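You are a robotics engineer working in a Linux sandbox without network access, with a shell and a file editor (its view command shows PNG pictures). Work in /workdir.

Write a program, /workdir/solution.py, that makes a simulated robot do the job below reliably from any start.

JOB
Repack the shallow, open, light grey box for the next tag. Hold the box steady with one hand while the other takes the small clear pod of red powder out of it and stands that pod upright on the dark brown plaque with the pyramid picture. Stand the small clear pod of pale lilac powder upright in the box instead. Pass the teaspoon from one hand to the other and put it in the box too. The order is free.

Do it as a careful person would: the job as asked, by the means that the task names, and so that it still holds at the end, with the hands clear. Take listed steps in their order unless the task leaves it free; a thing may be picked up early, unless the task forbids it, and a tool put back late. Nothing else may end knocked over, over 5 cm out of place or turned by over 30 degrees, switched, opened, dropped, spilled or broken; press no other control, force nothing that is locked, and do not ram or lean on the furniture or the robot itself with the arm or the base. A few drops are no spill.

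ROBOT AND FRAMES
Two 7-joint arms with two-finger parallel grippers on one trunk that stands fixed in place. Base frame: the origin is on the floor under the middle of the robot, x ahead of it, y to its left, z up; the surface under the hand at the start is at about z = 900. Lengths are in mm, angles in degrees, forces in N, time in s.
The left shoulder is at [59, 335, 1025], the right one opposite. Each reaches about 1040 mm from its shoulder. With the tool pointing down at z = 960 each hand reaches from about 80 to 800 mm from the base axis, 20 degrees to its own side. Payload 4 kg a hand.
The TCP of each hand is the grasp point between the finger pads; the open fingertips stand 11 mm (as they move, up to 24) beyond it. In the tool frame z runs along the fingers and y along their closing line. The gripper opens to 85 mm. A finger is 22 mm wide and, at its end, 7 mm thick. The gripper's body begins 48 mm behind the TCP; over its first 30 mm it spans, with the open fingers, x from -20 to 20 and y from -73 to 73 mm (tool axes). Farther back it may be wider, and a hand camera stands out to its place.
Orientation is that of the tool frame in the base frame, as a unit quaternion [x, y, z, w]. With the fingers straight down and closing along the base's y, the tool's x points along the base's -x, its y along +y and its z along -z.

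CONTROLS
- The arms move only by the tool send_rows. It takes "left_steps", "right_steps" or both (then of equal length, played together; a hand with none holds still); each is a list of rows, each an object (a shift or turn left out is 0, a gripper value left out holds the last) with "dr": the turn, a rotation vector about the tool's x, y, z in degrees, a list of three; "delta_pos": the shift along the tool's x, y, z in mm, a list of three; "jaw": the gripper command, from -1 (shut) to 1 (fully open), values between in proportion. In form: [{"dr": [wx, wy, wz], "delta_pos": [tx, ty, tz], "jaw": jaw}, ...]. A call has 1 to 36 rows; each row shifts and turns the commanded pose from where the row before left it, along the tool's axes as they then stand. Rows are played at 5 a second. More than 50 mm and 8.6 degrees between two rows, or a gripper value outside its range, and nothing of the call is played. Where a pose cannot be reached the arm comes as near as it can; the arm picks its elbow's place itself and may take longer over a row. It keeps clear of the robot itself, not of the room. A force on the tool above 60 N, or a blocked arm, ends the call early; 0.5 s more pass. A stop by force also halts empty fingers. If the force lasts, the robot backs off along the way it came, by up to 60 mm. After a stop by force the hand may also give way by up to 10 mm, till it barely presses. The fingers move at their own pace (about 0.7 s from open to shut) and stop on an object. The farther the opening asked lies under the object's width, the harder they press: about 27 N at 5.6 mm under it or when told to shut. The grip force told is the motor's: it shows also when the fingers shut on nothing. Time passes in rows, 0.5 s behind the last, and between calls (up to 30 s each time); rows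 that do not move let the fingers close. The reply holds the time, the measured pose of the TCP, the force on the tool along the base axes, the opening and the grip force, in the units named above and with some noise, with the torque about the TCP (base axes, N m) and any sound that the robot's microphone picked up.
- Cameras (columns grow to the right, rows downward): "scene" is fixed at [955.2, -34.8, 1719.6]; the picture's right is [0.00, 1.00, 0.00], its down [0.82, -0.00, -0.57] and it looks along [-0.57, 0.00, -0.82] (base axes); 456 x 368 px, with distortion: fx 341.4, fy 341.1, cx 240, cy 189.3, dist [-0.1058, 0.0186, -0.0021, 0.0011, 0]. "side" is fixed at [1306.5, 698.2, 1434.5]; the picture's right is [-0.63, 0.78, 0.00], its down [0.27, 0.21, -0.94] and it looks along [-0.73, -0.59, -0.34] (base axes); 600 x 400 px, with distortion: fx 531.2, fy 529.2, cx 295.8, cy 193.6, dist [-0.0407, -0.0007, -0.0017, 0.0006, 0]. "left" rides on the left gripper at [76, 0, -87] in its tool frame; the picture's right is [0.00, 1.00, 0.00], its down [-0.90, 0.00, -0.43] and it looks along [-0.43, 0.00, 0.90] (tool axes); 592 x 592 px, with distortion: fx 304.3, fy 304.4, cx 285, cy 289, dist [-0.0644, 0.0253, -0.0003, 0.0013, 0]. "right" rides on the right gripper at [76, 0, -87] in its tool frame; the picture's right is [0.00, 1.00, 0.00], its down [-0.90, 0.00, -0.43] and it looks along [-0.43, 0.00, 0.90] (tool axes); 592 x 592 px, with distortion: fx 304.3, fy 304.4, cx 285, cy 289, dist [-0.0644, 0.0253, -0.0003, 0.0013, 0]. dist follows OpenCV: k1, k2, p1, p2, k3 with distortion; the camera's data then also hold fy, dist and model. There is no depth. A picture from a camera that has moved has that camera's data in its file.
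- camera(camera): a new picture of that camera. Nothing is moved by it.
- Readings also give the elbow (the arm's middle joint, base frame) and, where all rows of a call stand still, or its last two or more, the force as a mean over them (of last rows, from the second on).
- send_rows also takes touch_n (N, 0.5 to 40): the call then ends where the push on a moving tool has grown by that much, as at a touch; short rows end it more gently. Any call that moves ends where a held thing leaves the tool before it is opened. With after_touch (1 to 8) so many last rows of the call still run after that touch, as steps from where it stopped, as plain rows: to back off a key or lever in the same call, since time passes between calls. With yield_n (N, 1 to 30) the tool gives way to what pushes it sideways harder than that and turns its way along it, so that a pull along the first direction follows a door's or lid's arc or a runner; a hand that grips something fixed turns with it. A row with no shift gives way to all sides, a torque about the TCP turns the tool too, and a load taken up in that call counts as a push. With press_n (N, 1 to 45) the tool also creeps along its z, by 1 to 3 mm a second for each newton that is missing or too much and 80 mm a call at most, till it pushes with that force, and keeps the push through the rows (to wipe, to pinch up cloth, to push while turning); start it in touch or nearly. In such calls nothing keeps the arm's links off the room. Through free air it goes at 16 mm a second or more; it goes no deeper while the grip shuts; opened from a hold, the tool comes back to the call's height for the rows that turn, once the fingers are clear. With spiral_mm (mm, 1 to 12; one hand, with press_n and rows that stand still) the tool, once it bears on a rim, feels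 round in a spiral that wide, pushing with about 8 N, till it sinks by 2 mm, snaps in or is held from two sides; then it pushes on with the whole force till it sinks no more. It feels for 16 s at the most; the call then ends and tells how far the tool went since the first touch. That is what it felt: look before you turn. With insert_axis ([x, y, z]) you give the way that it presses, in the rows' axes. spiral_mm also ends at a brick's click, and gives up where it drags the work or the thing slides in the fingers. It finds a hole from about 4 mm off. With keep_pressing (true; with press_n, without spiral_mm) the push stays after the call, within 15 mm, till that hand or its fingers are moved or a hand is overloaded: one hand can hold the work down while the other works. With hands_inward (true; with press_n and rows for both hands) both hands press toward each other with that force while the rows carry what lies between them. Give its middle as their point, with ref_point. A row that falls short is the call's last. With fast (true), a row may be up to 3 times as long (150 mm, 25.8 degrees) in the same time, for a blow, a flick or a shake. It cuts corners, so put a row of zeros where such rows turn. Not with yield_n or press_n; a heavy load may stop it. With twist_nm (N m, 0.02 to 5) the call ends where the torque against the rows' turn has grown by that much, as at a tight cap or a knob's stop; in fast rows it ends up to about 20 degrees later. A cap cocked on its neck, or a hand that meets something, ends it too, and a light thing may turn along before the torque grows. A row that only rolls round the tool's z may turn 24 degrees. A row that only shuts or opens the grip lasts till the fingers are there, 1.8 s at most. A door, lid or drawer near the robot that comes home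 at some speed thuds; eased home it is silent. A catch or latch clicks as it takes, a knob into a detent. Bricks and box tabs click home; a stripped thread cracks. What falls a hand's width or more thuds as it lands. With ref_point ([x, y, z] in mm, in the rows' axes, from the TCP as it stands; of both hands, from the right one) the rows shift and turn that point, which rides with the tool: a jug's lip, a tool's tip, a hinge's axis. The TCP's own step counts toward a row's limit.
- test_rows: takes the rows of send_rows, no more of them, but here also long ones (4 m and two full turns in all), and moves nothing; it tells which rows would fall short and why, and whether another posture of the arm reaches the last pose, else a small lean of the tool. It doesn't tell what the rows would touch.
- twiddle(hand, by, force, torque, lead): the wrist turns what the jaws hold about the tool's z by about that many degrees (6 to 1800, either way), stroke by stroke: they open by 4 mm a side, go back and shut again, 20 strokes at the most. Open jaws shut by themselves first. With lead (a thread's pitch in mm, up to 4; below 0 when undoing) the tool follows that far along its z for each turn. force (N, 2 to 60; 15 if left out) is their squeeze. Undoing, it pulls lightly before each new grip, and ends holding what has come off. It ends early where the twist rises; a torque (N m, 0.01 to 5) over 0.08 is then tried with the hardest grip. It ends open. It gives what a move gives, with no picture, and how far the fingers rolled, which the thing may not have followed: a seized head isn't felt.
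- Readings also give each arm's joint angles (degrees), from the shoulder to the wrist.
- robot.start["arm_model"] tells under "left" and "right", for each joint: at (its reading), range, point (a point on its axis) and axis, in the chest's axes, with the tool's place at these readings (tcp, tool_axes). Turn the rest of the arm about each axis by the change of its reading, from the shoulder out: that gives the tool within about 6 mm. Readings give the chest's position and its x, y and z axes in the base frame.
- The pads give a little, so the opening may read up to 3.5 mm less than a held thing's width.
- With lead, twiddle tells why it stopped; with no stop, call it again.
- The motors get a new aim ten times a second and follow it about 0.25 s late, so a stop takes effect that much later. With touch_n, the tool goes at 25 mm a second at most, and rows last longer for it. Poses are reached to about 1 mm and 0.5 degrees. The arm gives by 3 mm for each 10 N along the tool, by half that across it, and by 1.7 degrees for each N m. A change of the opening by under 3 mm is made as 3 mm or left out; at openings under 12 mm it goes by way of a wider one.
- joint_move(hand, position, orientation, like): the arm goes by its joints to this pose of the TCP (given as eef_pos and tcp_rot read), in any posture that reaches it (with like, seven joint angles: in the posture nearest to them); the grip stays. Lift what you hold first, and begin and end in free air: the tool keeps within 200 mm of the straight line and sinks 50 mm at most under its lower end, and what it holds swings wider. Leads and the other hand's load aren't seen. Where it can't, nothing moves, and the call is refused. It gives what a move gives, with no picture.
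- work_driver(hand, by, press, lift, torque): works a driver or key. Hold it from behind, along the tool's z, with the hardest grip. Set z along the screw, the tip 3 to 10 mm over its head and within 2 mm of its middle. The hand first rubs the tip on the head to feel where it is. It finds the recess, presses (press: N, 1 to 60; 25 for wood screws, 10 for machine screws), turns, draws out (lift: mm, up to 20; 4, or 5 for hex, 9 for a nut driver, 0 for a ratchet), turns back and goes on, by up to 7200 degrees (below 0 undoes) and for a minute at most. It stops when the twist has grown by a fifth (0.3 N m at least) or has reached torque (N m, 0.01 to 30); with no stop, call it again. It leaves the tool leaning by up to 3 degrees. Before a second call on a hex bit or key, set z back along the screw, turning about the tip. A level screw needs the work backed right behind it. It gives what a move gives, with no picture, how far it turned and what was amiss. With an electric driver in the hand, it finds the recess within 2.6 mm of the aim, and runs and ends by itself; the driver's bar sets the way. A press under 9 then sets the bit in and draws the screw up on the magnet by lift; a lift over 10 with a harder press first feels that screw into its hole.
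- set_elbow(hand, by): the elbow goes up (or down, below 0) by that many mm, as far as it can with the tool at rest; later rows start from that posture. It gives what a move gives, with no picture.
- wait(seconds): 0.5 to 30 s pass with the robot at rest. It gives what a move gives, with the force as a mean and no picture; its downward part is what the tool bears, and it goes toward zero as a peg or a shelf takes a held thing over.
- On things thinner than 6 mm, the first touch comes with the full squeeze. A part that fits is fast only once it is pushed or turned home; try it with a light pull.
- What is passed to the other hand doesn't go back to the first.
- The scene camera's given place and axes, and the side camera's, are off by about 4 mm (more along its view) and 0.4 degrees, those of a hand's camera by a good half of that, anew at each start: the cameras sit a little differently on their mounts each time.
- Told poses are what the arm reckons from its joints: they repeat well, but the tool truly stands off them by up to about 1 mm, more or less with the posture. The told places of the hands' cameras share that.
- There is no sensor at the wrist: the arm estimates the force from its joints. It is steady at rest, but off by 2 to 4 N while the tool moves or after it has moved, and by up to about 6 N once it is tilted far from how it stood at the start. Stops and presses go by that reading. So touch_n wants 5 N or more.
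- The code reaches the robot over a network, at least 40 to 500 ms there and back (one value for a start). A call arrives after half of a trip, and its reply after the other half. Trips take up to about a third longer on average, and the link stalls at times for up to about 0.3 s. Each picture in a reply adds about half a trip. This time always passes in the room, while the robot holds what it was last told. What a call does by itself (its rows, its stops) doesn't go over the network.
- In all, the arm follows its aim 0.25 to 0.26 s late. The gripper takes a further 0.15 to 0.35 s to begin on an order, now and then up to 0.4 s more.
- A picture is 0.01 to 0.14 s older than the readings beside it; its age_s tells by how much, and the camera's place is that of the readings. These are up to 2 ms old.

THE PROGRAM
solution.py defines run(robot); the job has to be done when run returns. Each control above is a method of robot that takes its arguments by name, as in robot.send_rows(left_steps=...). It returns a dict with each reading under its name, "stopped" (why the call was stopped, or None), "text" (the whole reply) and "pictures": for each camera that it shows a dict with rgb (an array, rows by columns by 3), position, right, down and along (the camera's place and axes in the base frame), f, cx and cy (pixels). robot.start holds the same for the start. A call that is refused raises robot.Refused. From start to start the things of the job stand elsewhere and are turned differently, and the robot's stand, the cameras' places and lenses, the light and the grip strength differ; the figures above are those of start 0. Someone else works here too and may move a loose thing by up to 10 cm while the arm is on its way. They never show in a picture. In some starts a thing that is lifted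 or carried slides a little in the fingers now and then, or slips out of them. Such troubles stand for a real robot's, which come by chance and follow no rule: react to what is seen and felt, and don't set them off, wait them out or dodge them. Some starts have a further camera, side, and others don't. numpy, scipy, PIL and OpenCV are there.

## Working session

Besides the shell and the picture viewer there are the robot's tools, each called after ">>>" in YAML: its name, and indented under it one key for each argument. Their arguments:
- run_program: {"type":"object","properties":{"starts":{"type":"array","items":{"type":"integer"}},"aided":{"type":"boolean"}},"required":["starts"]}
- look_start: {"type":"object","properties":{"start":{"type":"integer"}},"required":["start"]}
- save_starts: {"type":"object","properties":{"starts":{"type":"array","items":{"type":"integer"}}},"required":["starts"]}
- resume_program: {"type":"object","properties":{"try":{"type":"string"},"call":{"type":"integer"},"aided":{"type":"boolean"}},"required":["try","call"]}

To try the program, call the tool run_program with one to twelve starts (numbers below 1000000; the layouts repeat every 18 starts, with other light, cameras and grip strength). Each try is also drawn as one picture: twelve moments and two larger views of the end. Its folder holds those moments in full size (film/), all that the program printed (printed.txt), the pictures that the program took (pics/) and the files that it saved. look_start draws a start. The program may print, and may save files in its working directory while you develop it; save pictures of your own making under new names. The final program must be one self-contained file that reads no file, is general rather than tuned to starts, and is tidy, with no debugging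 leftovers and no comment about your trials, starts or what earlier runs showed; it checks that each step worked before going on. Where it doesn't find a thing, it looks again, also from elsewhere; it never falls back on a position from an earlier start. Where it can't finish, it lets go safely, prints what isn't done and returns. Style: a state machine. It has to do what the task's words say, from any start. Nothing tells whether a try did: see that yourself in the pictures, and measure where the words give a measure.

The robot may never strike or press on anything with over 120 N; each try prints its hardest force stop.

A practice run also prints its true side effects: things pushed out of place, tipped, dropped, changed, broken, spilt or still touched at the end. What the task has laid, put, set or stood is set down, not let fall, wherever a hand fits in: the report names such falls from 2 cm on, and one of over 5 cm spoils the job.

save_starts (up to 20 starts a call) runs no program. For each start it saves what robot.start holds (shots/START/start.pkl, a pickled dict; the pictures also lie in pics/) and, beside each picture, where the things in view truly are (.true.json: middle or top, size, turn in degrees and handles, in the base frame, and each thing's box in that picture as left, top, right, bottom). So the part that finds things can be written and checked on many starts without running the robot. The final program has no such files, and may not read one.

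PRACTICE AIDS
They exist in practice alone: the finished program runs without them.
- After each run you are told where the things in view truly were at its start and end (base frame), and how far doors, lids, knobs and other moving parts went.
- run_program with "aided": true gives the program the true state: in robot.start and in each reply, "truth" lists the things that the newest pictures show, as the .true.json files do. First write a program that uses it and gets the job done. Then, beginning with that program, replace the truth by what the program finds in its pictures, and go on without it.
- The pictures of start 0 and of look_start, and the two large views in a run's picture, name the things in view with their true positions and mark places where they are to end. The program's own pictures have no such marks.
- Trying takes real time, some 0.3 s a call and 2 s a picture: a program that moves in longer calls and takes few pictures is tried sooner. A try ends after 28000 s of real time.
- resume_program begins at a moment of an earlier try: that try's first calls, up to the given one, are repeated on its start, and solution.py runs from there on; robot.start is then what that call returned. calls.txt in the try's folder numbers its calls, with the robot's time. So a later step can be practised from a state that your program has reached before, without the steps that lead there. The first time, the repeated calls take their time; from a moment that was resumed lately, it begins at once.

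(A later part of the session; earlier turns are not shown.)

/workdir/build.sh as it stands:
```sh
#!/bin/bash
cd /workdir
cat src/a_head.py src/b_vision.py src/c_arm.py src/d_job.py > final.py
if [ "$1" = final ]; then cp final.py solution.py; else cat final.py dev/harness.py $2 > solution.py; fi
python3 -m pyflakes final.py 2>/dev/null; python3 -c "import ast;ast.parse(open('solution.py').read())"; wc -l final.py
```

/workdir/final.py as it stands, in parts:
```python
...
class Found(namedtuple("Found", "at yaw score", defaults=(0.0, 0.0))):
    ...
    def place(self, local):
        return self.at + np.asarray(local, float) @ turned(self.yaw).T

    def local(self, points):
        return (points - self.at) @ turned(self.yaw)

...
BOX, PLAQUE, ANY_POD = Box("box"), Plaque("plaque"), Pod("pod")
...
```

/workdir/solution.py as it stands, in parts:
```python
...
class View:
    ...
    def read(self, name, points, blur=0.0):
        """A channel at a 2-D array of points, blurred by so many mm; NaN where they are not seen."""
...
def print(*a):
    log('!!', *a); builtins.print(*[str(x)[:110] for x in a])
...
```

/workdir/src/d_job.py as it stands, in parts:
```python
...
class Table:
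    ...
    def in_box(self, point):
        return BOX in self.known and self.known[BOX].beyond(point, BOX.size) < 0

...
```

```bash
cd /workdir && for s in 108 109 111; do echo == $s; sed -n '/INJECTED/,$p' runs/016_start$s/log.txt | grep -E "STATE|!!|T teaspoon|T powder tray|STOP|gap 0.0" | sed '/sight_spoon/,$d' | cut -c1-95; done
```

```text
== 108
!! PASS_SPOON: injected
STATE pass_spoon
STATE take_spoon
      T powder tray [400.0, -105.0, 911.0] yaw -90.0 tilt 0
      T teaspoon [395.0, -210.0, 907.0] yaw -2.0 tilt 5
   52 t88 send_ r n=1 [437.2, -211.2, 1000.4] gap 0.0 F [-0.4, -0.5, -0.3] j [15, 14, -2, 98, 0
   53 t92 send_ r n=15 touch [437.4, -211.2, 930.6] gap 0.0 F [-0.2, -0.2, 2.0] j [15, 20, -2, 
   54 t93 send_ r n=1 touch [437.6, -209.9, 930.5] gap 0.0 F [-0.2, 0.2, 0.6] j [16, 20, -2, 10
   55 t96 send_ r n=12 [437.7, -234.4, 930.5] gap 0.0 F [-0.7, 2.6, 6.0] j [12, 19, -2, 107, 0,
   56 t97 send_ r n=3 [437.9, -236.3, 998.4] gap 0.0 F [0.4, -2.1, -0.1] j [12, 14, -2, 100, 1,
      T teaspoon [394.0, -233.0, 907.0] yaw -2.0 tilt 0
STATE pass_spoon
      T teaspoon [371.0, -111.0, 953.0] yaw -90.0 tilt 0
== 109
!! PASS_SPOON: injected
STATE pass_spoon
STATE take_spoon
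      T powder tray [452.0, -108.0, 911.0] yaw -90.0 tilt 0
      T teaspoon [448.0, -195.0, 920.0] yaw -26.0 tilt 18
   56 t104 send_ r n=1 [494.1, -218.0, 1000.1] gap 0.0 F [0.4, 1.7, -1.2] j [6, 22, -11, 89, 4,
   57 t108 send_ r n=15 touch [494.8, -218.1, 930.5] gap 0.0 F [-1.4, 1.7, 0.8] j [7, 26, -11, 
   58 t110 send_ r n=1 touch [493.6, -218.1, 930.2] gap 0.0 F [-1.8, 1.8, -0.6] j [7, 26, -11, 
   59 t113 send_ r n=12 [495.2, -241.3, 929.4] gap 0.0 F [-0.5, 4.5, 5.0] j [4, 25, -10, 97, 5,
   60 t115 send_ r n=3 [494.6, -243.0, 997.5] gap 0.0 F [-2.4, 1.6, 0.2] j [4, 22, -10, 89, 4, 
   61 t116 send_ r n=1 [494.6, -241.4, 999.1] gap 0.0 F [-2.2, 1.6, 0.3] j [4, 21, -10, 89, 4, 
      T teaspoon [443.0, -219.0, 907.0] yaw -20.0 tilt 13
STATE rest_spoon
STATE take_spoon
      T teaspoon [430.0, -253.0, 907.0] yaw -1.0 tilt 13
STATE pass_spoon
      T teaspoon [425.0, -112.0, 953.0] yaw -92.0 tilt 13
== 111
!! PASS_SPOON: injected
STATE pass_spoon
STATE take_spoon
      T powder tray [447.0, -112.0, 911.0] yaw -90.0 tilt 0
      T teaspoon [410.0, -115.0, 911.0] yaw -89.0 tilt 0
   52 t103 send_ r n=1 [408.7, -161.0, 1000.1] gap 0.0 F [1.5, -2.4, -0.7] j [65, 17, 52, 101, 
   53 t107 send_ r n=14 touch [408.9, -160.4, 934.1] gap 0.0 F [1.5, -1.6, 1.0] j [63, 23, 51, 
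   54 t110 send_ r n=12 [425.5, -142.0, 934.1] gap 0.0 F [0.6, -4.3, 5.3] j [62, 26, 49, 104, -
   55 t112 send_ r n=3 [425.4, -140.9, 998.4] gap 0.0 F [1.4, -1.3, -1.4] j [64, 21, 51, 97, -1
      T powder tray [456.0, -102.0, 911.0] yaw -90.0 tilt 0
      T teaspoon [426.0, -97.0, 911.0] yaw -90.0 tilt 3
      T powder tray [454.0, -102.0, 911.0] yaw -90.0 tilt 0
      T teaspoon [425.0, -97.0, 911.0] yaw -90.0 tilt 5
STATE rest_spoon
STATE take_spoon
      T teaspoon [431.0, -250.0, 907.0] yaw -1.0 tilt 0
STATE pass_spoon
      T teaspoon [426.0, -108.0, 954.0] yaw -90.0 tilt 0
```

```bash
cd /workdir && ./build.sh final && awk 'length>120{print FILENAME": "FNR": "length}' solution.py; python3 -m pyflakes solution.py; python3 -m pycodestyle --max-line-length=120 solution.py 2>&1 | head; grep -nE "open\(|pickle|truth|start [0-9]|debug|TODO" solution.py; python3 - <<'E'
import re,collections
s=open('/workdir/solution.py').read()
names=re.findall(r'def (\w+)',s)+re.findall(r'\b([A-Z][A-Z_]+)\b',s)
c=collections.Counter(re.findall(r'\w+',s))
print([n for n in set(names) if c[n]<2 and n.upper() not in c])
print([n for n in set(names) if c[n]<2 and n.isupper()])
E
sed -n '/def pick_up_spoon/,/def verdict/p' solution.py
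```

```text
1048 final.py
python3.13: No module named pycodestyle
[]
['BORDER_CONSTANT', 'TCP', 'INTER_LINEAR']
    def pick_up_spoon(self, arm, azimuth):
        """Takes the spoon with the tool turned as azimuth tells; after two failed grasps it is first drawn free."""
        if len(self.table.failed_grasps) > 1:
            self.table.failed_grasps.clear()
            self.draw_off_wall(arm, azimuth)
        return self.take(SPOON, arm, lambda spoon: self.table.spoon_grasp(spoon, azimuth(spoon)), WIDE_OPEN)

    def draw_off_wall(self, arm, azimuth):
        """Slides the spoon away from the box's wall with the shut fingertips in its bowl."""
        def poke(spoon):
            return Grasp.around(self.table.ground(spoon.place(SPOON.BOWL)), -2.0, 0.0, azimuth(spoon), 0, 0.0)

        grasp = poke(self.table.locate(SPOON, arm, lambda guess: arm.hover(poke(guess), WIDE_OPEN)))
        box = self.table.known[BOX]
        if self.table.in_box(grasp.at):
            way = box.at - grasp.at
        else:
            way = grasp.at - box.place(np.clip(box.local(grasp.at), *np.outer([-0.5, 0.5], [*BOX.size, 0])))
        arm.hover(grasp, 0.0)
        arm.feel(grasp.at, grasp.azimuth, grasp.tilt, force=5.0)
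        arm.drag(25 * heading(bearing(way)))
        arm.withdraw()
    def verdict(self, holds, remedy):
python3.13: No module named pyflakes
```

```bash
cd /workdir && python3 - <<'E'
p='src/d_job.py'
s=open(p).read()
s=s.replace('''        box = self.table.known[BOX]
        if self.table.in_box(grasp.at):
            way = box.at - grasp.at
        else:
            way = grasp.at - box.place(np.clip(box.local(grasp.at), *np.outer([-0.5, 0.5], [*BOX.size, 0])))
''','''        box, half = self.table.known[BOX], np.append(BOX.size, 0) / 2
        wall = box.place(np.clip(box.local(grasp.at), -half, half))
        way = box.at - grasp.at if self.table.in_box(grasp.at) else grasp.at - wall
''')
open(p,'w').write(s)
E
./build.sh final && cmp final.py solution.py && md5sum solution.py
```

```text
1046 final.py
ca7c6cef98948c8d5e9e33fbec17d85a  solution.py
```

>>> run_program:
  starts: [216,217,218,219,220,221,222,223,224]

```text
start 216: the program ran to its end; ended at 167 s after 108 calls; force stops 0; side effects: none; picture: runs/017_start216/film.png
truly, at the start (base frame, mm): powder tray middle [400.0, -110.0, 911.0], turned -90.0 degrees; red powder jar middle [400.0, -80.0, 918.0], turned -90.0 degrees; rust plaque middle [446.0, 126.0, 907.0], turned -11.0 degrees; lilac powder jar middle [765.0, 42.0, 914.0], turned 160.0 degrees; powder tray top [400.0, -110.0, 904.0], turned -90.0 degrees; teaspoon middle [528.0, -95.0, 907.0], turned 85.0 degrees; red powder lid middle [400.0, -80.0, 929.0], turned -90.0 degrees; gear stencil middle [588.0, 118.0, 901.0], its own corners [[567.0, 245.0, 902.0], [547.0, -4.0, 900.0], [609.0, -9.0, 901.0], [629.0, 240.0, 902.0]], 100% lying open; long board middle [625.0, -180.0, 903.0], turned -90.0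 degrees; heat tool switch middle [600.0, -425.0, 961.0], slid to 0.0 (shut 0.0, open 12.0); heat tool middle [565.0, -425.0, 928.0], turned -90.0 degrees; word stencil middle [684.0, 146.0, 901.0], its own corners [[592.0, 229.0, 901.0], [599.0, 57.0, 900.0], [776.0, 64.0, 900.0], [770.0, 236.0, 901.0]], 100% lying open; wave stencil middle [619.0, 4.0, 900.0], its own corners [[601.0, 60.0, 901.0], [597.0, -50.0, 900.0], [637.0, -51.0, 900.0], [641.0, 59.0, 901.0]], 100% lying open; remedy word stamp middle [720.0, -168.0, 912.0], turned -103.0 degrees; blue art tile middle [688.0, 7.0, 902.0], turned -105.0 degrees; cream mount board middle [745.0, -295.0, 901.0], turned -86.0 degrees
truly, at the end (base frame, mm): powder tray middle [399.0, -111.0, 911.0], turned -90.0 degrees; red powder jar middle [446.0, 125.0, 928.0], turned -90.0 degrees; rust plaque middle [446.0, 126.0, 907.0], turned -11.0 degrees; lilac powder jar middle [420.0, -132.0, 918.0], turned 159.0 degrees; powder tray top [399.0, -111.0, 904.0], turned -90.0 degrees; teaspoon middle [378.0, -110.0, 911.0], turned -91.0 degrees; heat tool switch middle [600.0, -425.0, 961.0], slid to 0.0 (shut 0.0, open 12.0); heat tool middle [565.0, -425.0, 928.0], turned -90.0 degrees; wooden rubbing stick middle [595.0, 492.0, 902.0], turned -142.0 degrees; lilac powder lid middle [420.0, -132.0, 929.0], turned 159.0 degrees; red powder lid middle [446.0, 125.0, 939.0], turned -90.0 degrees; frosted table mat middle [690.0, 441.0, 901.0], turned -90.0 degrees; brown craft sheet middle [692.0, 438.0, 901.0], its own corners [[543.0, 639.0, 901.0], [542.0, 239.0, 901.0], [841.0, 238.0, 901.0], [842.0, 638.0, 901.0]], 100% lying open; long board middle [625.0, -180.0, 903.0], turned -90.0 degrees; rub-on transfer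 sheet middle [546.0, 689.0, 901.0], its own corners [[424.0, 729.0, 900.0], [468.0, 587.0, 901.0], [668.0, 649.0, 902.0], [625.0, 790.0, 900.0]], 100% lying open; gear stencil middle [588.0, 118.0, 901.0], its own corners [[567.0, 245.0, 902.0], [547.0, -4.0, 900.0], [609.0, -9.0, 901.0], [629.0, 240.0, 902.0]], 100% lying open
truly, parts that move: heat tool switch slides from 0 (shut) to 12 (open) mm: 0 at the start, 0 to 0 on the way, 0 at the end
TAKE_SPOON: the teaspoon is no longer between the fingers

start 217: the program ran to its end; ended at 162 s after 99 calls; force stops 0; side effects: none; picture: runs/017_start217/film.png
truly, at the start (base frame, mm): powder tray middle [450.0, -110.0, 911.0], turned -90.0 degrees; red powder jar middle [450.0, -80.0, 918.0], turned -90.0 degrees; rust plaque middle [479.0, 121.0, 907.0], turned -102.0 degrees; lilac powder jar middle [815.0, 42.0, 914.0], turned 160.0 degrees; powder tray top [450.0, -110.0, 904.0], turned -90.0 degrees; teaspoon middle [539.0, -299.0, 907.0], turned -68.0 degrees; red powder lid middle [450.0, -80.0, 929.0], turned -90.0 degrees; heat tool switch middle [650.0, -425.0, 961.0], slid to 0.0 (shut 0.0, open 12.0); heat tool middle [615.0, -425.0, 928.0], turned -90.0 degrees; long board middle [675.0, -180.0, 903.0], turned -90.0 degrees; gear stencil middle [638.0, 118.0, 901.0], its own corners [[617.0, 245.0, 902.0], [597.0, -4.0, 900.0], [659.0, -9.0, 901.0], [679.0, 240.0, 902.0]], 100% lying open; wave stencil middle [669.0, 4.0, 900.0], its own corners [[651.0, 60.0, 901.0], [647.0, -50.0, 900.0], [687.0, -51.0, 900.0], [691.0, 59.0, 901.0]], 100% lying open
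truly, at the end (base frame, mm): powder tray middle [450.0, -108.0, 911.0], turned -90.0 degrees; red powder jar middle [478.0, 121.0, 928.0], turned -90.0 degrees; rust plaque middle [479.0, 121.0, 907.0], turned -102.0 degrees; lilac powder jar middle [474.0, -134.0, 918.0], turned 159.0 degrees; powder tray top [450.0, -108.0, 904.0], turned -90.0 degrees; teaspoon middle [424.0, -108.0, 911.0], turned -91.0 degrees; heat tool switch middle [650.0, -425.0, 961.0], slid to 0.0 (shut 0.0, open 12.0); heat tool middle [615.0, -425.0, 928.0], turned -90.0 degrees; lilac powder lid middle [474.0, -134.0, 929.0], turned 159.0 degrees; red powder lid middle [478.0, 121.0, 939.0], turned -90.0 degrees; wooden rubbing stick middle [645.0, 492.0, 902.0], turned -142.0 degrees; frosted table mat middle [740.0, 441.0, 901.0], turned -90.0 degrees; brown craft sheet middle [742.0, 438.0, 901.0], its own corners [[593.0, 639.0, 901.0], [592.0, 239.0, 901.0], [891.0, 238.0, 901.0], [892.0, 638.0, 901.0]], 100% lying open; long board middle [675.0, -180.0, 903.0], turned -90.0 degrees
truly, parts that move: heat tool switch slides from 0 (shut) to 12 (open) mm: 0 at the start, 0 to 0 on the way, 0 at the end

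start 218: the program ran to its end; ended at 159 s after 95 calls; force stops 0; side effects: none; picture: runs/017_start218/film.png
truly, at the start (base frame, mm): powder tray middle [450.0, -110.0, 911.0], turned -90.0 degrees; red powder jar middle [450.0, -80.0, 918.0], turned -90.0 degrees; rust plaque middle [498.0, 128.0, 907.0], turned 146.0 degrees; lilac powder jar middle [815.0, 42.0, 914.0], turned 160.0 degrees; powder tray top [450.0, -110.0, 904.0], turned -90.0 degrees; teaspoon middle [547.0, -316.0, 907.0], turned -25.0 degrees; red powder lid middle [450.0, -80.0, 929.0], turned -90.0 degrees; gear stencil middle [638.0, 118.0, 901.0], its own corners [[617.0, 245.0, 902.0], [597.0, -4.0, 900.0], [659.0, -9.0, 901.0], [679.0, 240.0, 902.0]], 100% lying open; long board middle [675.0, -180.0, 903.0], turned -90.0 degrees; wave stencil middle [669.0, 4.0, 900.0], its own corners [[651.0, 60.0, 901.0], [647.0, -50.0, 900.0], [687.0, -51.0, 900.0], [691.0, 59.0, 901.0]], 100% lying open; word stencil middle [734.0, 146.0, 901.0], its own corners [[642.0, 229.0, 901.0], [649.0, 57.0, 900.0], [826.0, 64.0, 900.0], [820.0, 236.0, 901.0]], 100% lying open; heat tool middle [615.0, -425.0, 928.0], turned -90.0 degrees; heat tool switch middle [650.0, -425.0, 961.0], slid to 0.0 (shut 0.0, open 12.0); blue art tile middle [738.0, 7.0, 902.0], turned -105.0 degrees; remedy word stamp middle [770.0, -168.0, 912.0], turned -103.0 degrees; lilac powder lid middle [815.0, 42.0, 925.0], turned 160.0 degrees
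truly, at the end (base frame, mm): powder tray middle [450.0, -108.0, 911.0], turned -90.0 degrees; red powder jar middle [499.0, 128.0, 928.0], turned -90.0 degrees; rust plaque middle [498.0, 128.0, 907.0], turned 146.0 degrees; lilac powder jar middle [471.0, -127.0, 918.0], turned 160.0 degrees; powder tray top [450.0, -108.0, 904.0], turned -90.0 degrees; teaspoon middle [423.0, -107.0, 911.0], turned -90.0 degrees; heat tool switch middle [650.0, -425.0, 961.0], slid to 0.0 (shut 0.0, open 12.0); heat tool middle [615.0, -425.0, 928.0], turned -90.0 degrees; lilac powder lid middle [471.0, -127.0, 929.0], turned 160.0 degrees; red powder lid middle [499.0, 127.0, 939.0], turned -90.0 degrees; frosted table mat middle [740.0, 441.0, 901.0], turned -90.0 degrees; brown craft sheet middle [742.0, 438.0, 901.0], its own corners [[593.0, 639.0, 901.0], [592.0, 239.0, 901.0], [891.0, 238.0, 901.0], [892.0, 638.0, 901.0]], 100% lying open; long board middle [675.0, -180.0, 903.0], turned -90.0 degrees
truly, parts that move: heat tool switch slides from 0 (shut) to 12 (open) mm: 0 at the start, 0 to 0 on the way, 0 at the end

start 219: the program ran to its end; ended at 161 s after 104 calls; force stops 0; side effects: none; picture: runs/017_start219/film.png
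truly, at the start (base frame, mm): powder tray middle [450.0, -110.0, 911.0], turned -90.0 degrees; red powder jar middle [450.0, -80.0, 918.0], turned -90.0 degrees; rust plaque middle [447.0, 284.0, 907.0], turned 138.0 degrees; lilac powder jar middle [815.0, 42.0, 914.0], turned 160.0 degrees; powder tray top [450.0, -110.0, 904.0], turned -90.0 degrees; teaspoon middle [456.0, -417.0, 907.0], turned 92.0 degrees; red powder lid middle [450.0, -80.0, 929.0], turned -90.0 degrees; gear stencil middle [638.0, 118.0, 901.0], its own corners [[617.0, 245.0, 902.0], [597.0, -4.0, 900.0], [659.0, -9.0, 901.0], [679.0, 240.0, 902.0]], 100% lying open; long board middle [675.0, -180.0, 903.0], turned -90.0 degrees; wave stencil middle [669.0, 4.0, 900.0], its own corners [[651.0, 60.0, 901.0], [647.0, -50.0, 900.0], [687.0, -51.0, 900.0], [691.0, 59.0, 901.0]], 100% lying open; word stencil middle [734.0, 146.0, 901.0], its own corners [[642.0, 229.0, 901.0], [649.0, 57.0, 900.0], [826.0, 64.0, 900.0], [820.0, 236.0, 901.0]], 100% lying open; heat tool middle [615.0, -425.0, 928.0], turned -90.0 degrees; heat tool switch middle [650.0, -425.0, 961.0], slid to 0.0 (shut 0.0, open 12.0); blue art tile middle [738.0, 7.0, 902.0], turned -105.0 degrees; remedy word stamp middle [770.0, -168.0, 912.0], turned -103.0 degrees; lilac powder lid middle [815.0, 42.0, 925.0], turned 160.0 degrees
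truly, at the end (base frame, mm): powder tray middle [449.0, -110.0, 911.0], turned -89.0 degrees; red powder jar middle [449.0, 282.0, 928.0], turned -90.0 degrees; rust plaque middle [447.0, 284.0, 907.0], turned 138.0 degrees; lilac powder jar middle [472.0, -129.0, 918.0], turned 161.0 degrees; powder tray top [449.0, -110.0, 904.0], turned -89.0 degrees; teaspoon middle [421.0, -111.0, 911.0], turned -91.0 degrees; red powder lid middle [449.0, 282.0, 939.0], turned -90.0 degrees; heat tool switch middle [650.0, -425.0, 961.0], slid to 0.0 (shut 0.0, open 12.0); heat tool middle [615.0, -425.0, 928.0], turned -90.0 degrees; lilac powder lid middle [472.0, -129.0, 929.0], turned 161.0 degrees; wooden rubbing stick middle [645.0, 492.0, 902.0], turned -142.0 degrees; frosted table mat middle [740.0, 441.0, 901.0], turned -90.0 degrees; brown craft sheet middle [742.0, 438.0, 901.0], its own corners [[593.0, 639.0, 901.0], [592.0, 239.0, 901.0], [891.0, 238.0, 901.0], [892.0, 638.0, 901.0]], 100% lying open; long board middle [675.0, -180.0, 903.0], turned -90.0 degrees
truly, parts that move: heat tool switch slides from 0 (shut) to 12 (open) mm: 0 at the start, 0 to 0 on the way, 0 at the end
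TAKE_SPOON: the teaspoon is no longer between the fingers

start 220: the program ran to its end; ended at 139 s after 95 calls; force stops 0; side effects: none; picture: runs/017_start220/film.png
truly, at the start (base frame, mm): powder tray middle [400.0, -160.0, 911.0], turned -90.0 degrees; red powder jar middle [400.0, -130.0, 918.0], turned -90.0 degrees; rust plaque middle [405.0, 159.0, 907.0], turned 36.0 degrees; lilac powder jar middle [765.0, -8.0, 914.0], turned 160.0 degrees; powder tray top [400.0, -160.0, 904.0], turned -90.0 degrees; teaspoon middle [355.0, -388.0, 907.0], turned -31.0 degrees; red powder lid middle [400.0, -130.0, 929.0], turned -90.0 degrees; long board middle [625.0, -230.0, 903.0], turned -90.0 degrees; gear stencil middle [588.0, 68.0, 901.0], its own corners [[567.0, 195.0, 902.0], [547.0, -54.0, 900.0], [609.0, -59.0, 901.0], [629.0, 190.0, 902.0]], 100% lying open; heat tool switch middle [600.0, -475.0, 961.0], slid to 0.0 (shut 0.0, open 12.0); heat tool middle [565.0, -475.0, 928.0], turned -90.0 degrees; wave stencil middle [619.0, -46.0, 900.0], its own corners [[601.0, 10.0, 901.0], [597.0, -100.0, 900.0], [637.0, -101.0, 900.0], [641.0, 9.0, 901.0]], 100% lying open; remedy word stamp middle [720.0, -218.0, 912.0], turned -103.0 degrees; blue art tile middle [688.0, -43.0, 902.0], turned -105.0 degrees; word stencil middle [684.0, 96.0, 901.0], its own corners [[592.0, 179.0, 901.0], [598.0, 7.0, 900.0], [776.0, 14.0, 900.0], [770.0, 186.0, 901.0]], 100% lying open; curious word stamp middle [770.0, -200.0, 912.0], turned -81.0 degrees
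truly, at the end (base frame, mm): powder tray middle [399.0, -160.0, 911.0], turned -89.0 degrees; red powder jar middle [407.0, 159.0, 928.0], turned -90.0 degrees; rust plaque middle [405.0, 159.0, 907.0], turned 36.0 degrees; lilac powder jar middle [421.0, -182.0, 918.0], turned 160.0 degrees; powder tray top [399.0, -160.0, 904.0], turned -89.0 degrees; teaspoon middle [372.0, -160.0, 911.0], turned -90.0 degrees; heat tool switch middle [600.0, -475.0, 961.0], slid to 0.0 (shut 0.0, open 12.0); heat tool middle [565.0, -475.0, 928.0], turned -90.0 degrees; lilac powder lid middle [421.0, -182.0, 929.0], turned 160.0 degrees; red powder lid middle [407.0, 159.0, 939.0], turned -90.0 degrees; wooden rubbing stick middle [595.0, 443.0, 902.0], turned -142.0 degrees; rub-on transfer sheet middle [546.0, 639.0, 901.0], its own corners [[424.0, 679.0, 900.0], [468.0, 537.0, 901.0], [668.0, 599.0, 902.0], [625.0, 740.0, 900.0]], 100% lying open; long board middle [625.0, -230.0, 903.0], turned -90.0 degrees; frosted table mat middle [690.0, 391.0, 901.0], turned -90.0 degrees; brown craft sheet middle [692.0, 389.0, 901.0], its own corners [[543.0, 589.0, 901.0], [542.0, 189.0, 901.0], [841.0, 188.0, 901.0], [842.0, 588.0, 901.0]], 100% lying open; painted tag middle [719.0, 515.0, 903.0], turned -100.0 degrees
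truly, parts that move: heat tool switch slides from 0 (shut) to 12 (open) mm: 0 at the start, 0 to 0 on the way, 0 at the end

start 221: the program ran to its end; ended at 163 s after 94 calls; force stops 0; side effects: none; picture: runs/017_start221/film.png
truly, at the start (base frame, mm): powder tray middle [450.0, -60.0, 911.0], turned -90.0 degrees; red powder jar middle [450.0, -30.0, 918.0], turned -90.0 degrees; rust plaque middle [454.0, 330.0, 907.0], turned 62.0 degrees; lilac powder jar middle [815.0, 92.0, 914.0], turned 160.0 degrees; powder tray top [450.0, -60.0, 904.0], turned -90.0 degrees; teaspoon middle [651.0, -259.0, 907.0], turned -128.0 degrees; red powder lid middle [450.0, -30.0, 929.0], turned -90.0 degrees; long board middle [675.0, -130.0, 903.0], turned -90.0 degrees; heat tool middle [615.0, -375.0, 928.0], turned -90.0 degrees; heat tool switch middle [650.0, -375.0, 961.0], slid to 0.0 (shut 0.0, open 12.0); gear stencil middle [638.0, 168.0, 901.0], its own corners [[617.0, 295.0, 902.0], [597.0, 46.0, 900.0], [659.0, 41.0, 901.0], [679.0, 290.0, 902.0]], 100% lying open; wave stencil middle [669.0, 54.0, 900.0], its own corners [[651.0, 110.0, 901.0], [647.0, 0.0, 900.0], [687.0, -1.0, 900.0], [691.0, 109.0, 901.0]], 100% lying open
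truly, at the end (base frame, mm): powder tray middle [450.0, -63.0, 911.0], turned -90.0 degrees; red powder jar middle [456.0, 330.0, 928.0], turned -89.0 degrees; rust plaque middle [454.0, 330.0, 907.0], turned 62.0 degrees; lilac powder jar middle [473.0, -82.0, 918.0], turned 156.0 degrees; powder tray top [450.0, -63.0, 904.0], turned -90.0 degrees; teaspoon middle [422.0, -62.0, 911.0], turned -92.0 degrees; red powder lid middle [456.0, 330.0, 939.0], turned -89.0 degrees; heat tool switch middle [650.0, -375.0, 961.0], slid to 0.0 (shut 0.0, open 12.0); heat tool middle [615.0, -375.0, 928.0], turned -90.0 degrees; wooden rubbing stick middle [645.0, 542.0, 902.0], turned -142.0 degrees; lilac powder lid middle [473.0, -82.0, 929.0], turned 156.0 degrees; gear stencil middle [638.0, 168.0, 901.0], its own corners [[617.0, 295.0, 902.0], [597.0, 46.0, 900.0], [659.0, 41.0, 901.0], [679.0, 290.0, 902.0]], 100% lying open
truly, parts that move: heat tool switch slides from 0 (shut) to 12 (open) mm: 0 at the start, 0 to 0 on the way, 0 at the end; red ink pad lid turns from 0 (shut) to 180 (open) degrees: 180 at the start, 180 to 180 on the way, 180 at the end

start 222: the program ran to its end; ended at 174 s after 100 calls; force stops 0; side effects: none; picture: runs/017_start222/film.png
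truly, at the start (base frame, mm): powder tray middle [500.0, -110.0, 911.0], turned -90.0 degrees; red powder jar middle [500.0, -80.0, 918.0], turned -90.0 degrees; rust plaque middle [515.0, 218.0, 907.0], turned 168.0 degrees; lilac powder jar middle [865.0, 42.0, 914.0], turned 160.0 degrees; powder tray top [500.0, -110.0, 904.0], turned -90.0 degrees; teaspoon middle [533.0, -292.0, 907.0], turned -20.0 degrees; red powder lid middle [500.0, -80.0, 929.0], turned -90.0 degrees; gear stencil middle [688.0, 118.0, 901.0], its own corners [[667.0, 245.0, 902.0], [647.0, -4.0, 900.0], [709.0, -9.0, 901.0], [729.0, 240.0, 902.0]], 100% lying open; long board middle [725.0, -180.0, 903.0], turned -90.0 degrees; wave stencil middle [719.0, 4.0, 900.0], its own corners [[701.0, 60.0, 901.0], [697.0, -50.0, 900.0], [737.0, -51.0, 900.0], [741.0, 59.0, 901.0]], 100% lying open; heat tool middle [665.0, -425.0, 928.0], turned -90.0 degrees; heat tool switch middle [700.0, -425.0, 961.0], slid to 0.0 (shut 0.0, open 12.0); word stencil middle [784.0, 146.0, 901.0], its own corners [[692.0, 229.0, 901.0], [699.0, 57.0, 900.0], [876.0, 64.0, 900.0], [870.0, 236.0, 901.0]], 100% lying open; blue art tile middle [788.0, 7.0, 902.0], turned -105.0 degrees
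truly, at the end (base frame, mm): powder tray middle [501.0, -111.0, 911.0], turned -90.0 degrees; red powder jar middle [511.0, 217.0, 928.0], turned -89.0 degrees; rust plaque middle [515.0, 218.0, 907.0], turned 168.0 degrees; lilac powder jar middle [520.0, -132.0, 918.0], turned 159.0 degrees; powder tray top [501.0, -111.0, 904.0], turned -90.0 degrees; teaspoon middle [473.0, -110.0, 911.0], turned -89.0 degrees; red powder lid middle [511.0, 217.0, 939.0], turned -89.0 degrees; heat tool middle [665.0, -425.0, 928.0], turned -90.0 degrees; heat tool switch middle [700.0, -425.0, 961.0], slid to 0.0 (shut 0.0, open 12.0); lilac powder lid middle [520.0, -132.0, 929.0], turned 159.0 degrees; wooden rubbing stick middle [695.0, 492.0, 902.0], turned -142.0 degrees
truly, parts that move: heat tool switch slides from 0 (shut) to 12 (open) mm: 0 at the start, 0 to 0 on the way, 0 at the end

start 223: the program ran to its end; ended at 155 s after 96 calls; force stops 0; side effects: none; picture: runs/017_start223/film.png
truly, at the start (base frame, mm): powder tray middle [400.0, -160.0, 911.0], turned -90.0 degrees; red powder jar middle [400.0, -130.0, 918.0], turned -90.0 degrees; rust plaque middle [417.0, 182.0, 907.0], turned 86.0 degrees; lilac powder jar middle [765.0, -8.0, 914.0], turned 160.0 degrees; powder tray top [400.0, -160.0, 904.0], turned -90.0 degrees; teaspoon middle [349.0, -337.0, 907.0], turned 53.0 degrees; red powder lid middle [400.0, -130.0, 929.0], turned -90.0 degrees; gear stencil middle [588.0, 68.0, 901.0], its own corners [[567.0, 195.0, 902.0], [547.0, -54.0, 900.0], [609.0, -59.0, 901.0], [629.0, 190.0, 902.0]], 100% lying open; long board middle [625.0, -230.0, 903.0], turned -90.0 degrees; wave stencil middle [619.0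, -46.0, 900.0], its own corners [[601.0, 10.0, 901.0], [597.0, -100.0, 900.0], [637.0, -101.0, 900.0], [641.0, 9.0, 901.0]], 100% lying open; word stencil middle [684.0, 96.0, 901.0], its own corners [[592.0, 179.0, 901.0], [599.0, 7.0, 900.0], [776.0, 14.0, 900.0], [770.0, 186.0, 901.0]], 100% lying open
truly, at the end (base frame, mm): powder tray middle [397.0, -163.0, 911.0], turned -88.0 degrees; red powder jar middle [421.0, 181.0, 928.0], turned -90.0 degrees; rust plaque middle [417.0, 182.0, 907.0], turned 86.0 degrees; lilac powder jar middle [420.0, -179.0, 918.0], turned 162.0 degrees; powder tray top [397.0, -163.0, 904.0], turned -88.0 degrees; teaspoon middle [370.0, -163.0, 911.0], turned -87.0 degrees; heat tool switch middle [600.0, -475.0, 961.0], slid to 0.0 (shut 0.0, open 12.0); heat tool middle [565.0, -475.0, 928.0], turned -90.0 degrees; red powder lid middle [421.0, 181.0, 939.0], turned -90.0 degrees; lilac powder lid middle [420.0, -179.0, 929.0], turned 162.0 degrees; wooden rubbing stick middle [595.0, 442.0, 902.0], turned -142.0 degrees; rub-on transfer sheet middle [546.0, 639.0, 901.0], its own corners [[424.0, 679.0, 900.0], [468.0, 537.0, 901.0], [668.0, 599.0, 902.0], [625.0, 740.0, 900.0]], 100% lying open; long board middle [625.0, -230.0, 903.0], turned -90.0 degrees; frosted table mat middle [690.0, 391.0, 901.0], turned -90.0 degrees; brown craft sheet middle [692.0, 388.0, 901.0], its own corners [[543.0, 589.0, 901.0], [542.0, 189.0, 901.0], [841.0, 188.0, 901.0], [842.0, 588.0, 901.0]], 100% lying open; painted tag middle [719.0, 515.0, 903.0], turned -100.0 degrees
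truly, parts that move: heat tool switch slides from 0 (shut) to 12 (open) mm: 0 at the start, 0 to 0 on the way, 0 at the end

start 224: the program ran to its end; ended at 148 s after 97 calls; force stops 0; side effects: none; picture: runs/017_start224/film.png
truly, at the start (base frame, mm): powder tray middle [500.0, -110.0, 911.0], turned -90.0 degrees; red powder jar middle [500.0, -80.0, 918.0], turned -90.0 degrees; rust plaque middle [509.0, 192.0, 907.0], turned 97.0 degrees; lilac powder jar middle [865.0, 42.0, 914.0], turned 160.0 degrees; powder tray top [500.0, -110.0, 904.0], turned -90.0 degrees; teaspoon middle [567.0, -278.0, 907.0], turned 29.0 degrees; red powder lid middle [500.0, -80.0, 929.0], turned -90.0 degrees; heat tool middle [665.0, -425.0, 928.0], turned -90.0 degrees; long board middle [725.0, -180.0, 903.0], turned -90.0 degrees; heat tool switch middle [700.0, -425.0, 961.0], slid to 0.0 (shut 0.0, open 12.0)
truly, at the end (base frame, mm): powder tray middle [497.0, -114.0, 911.0], turned -89.0 degrees; red powder jar middle [510.0, 192.0, 928.0], turned -90.0 degrees; rust plaque middle [509.0, 192.0, 907.0], turned 97.0 degrees; lilac powder jar middle [519.0, -132.0, 918.0], turned 161.0 degrees; powder tray top [497.0, -114.0, 904.0], turned -89.0 degrees; teaspoon middle [472.0, -114.0, 911.0], turned -88.0 degrees; red powder lid middle [510.0, 192.0, 939.0], turned -90.0 degrees; heat tool middle [665.0, -425.0, 928.0], turned -90.0 degrees; heat tool switch middle [700.0, -425.0, 961.0], slid to 0.0 (shut 0.0, open 12.0); lilac powder lid middle [519.0, -132.0, 929.0], turned 161.0 degrees; wooden rubbing stick middle [695.0, 492.0, 902.0], turned -142.0 degrees
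truly, parts that move: heat tool switch slides from 0 (shut) to 12 (open) mm: 0 at the start, 0 to 0 on the way, 0 at the end
```

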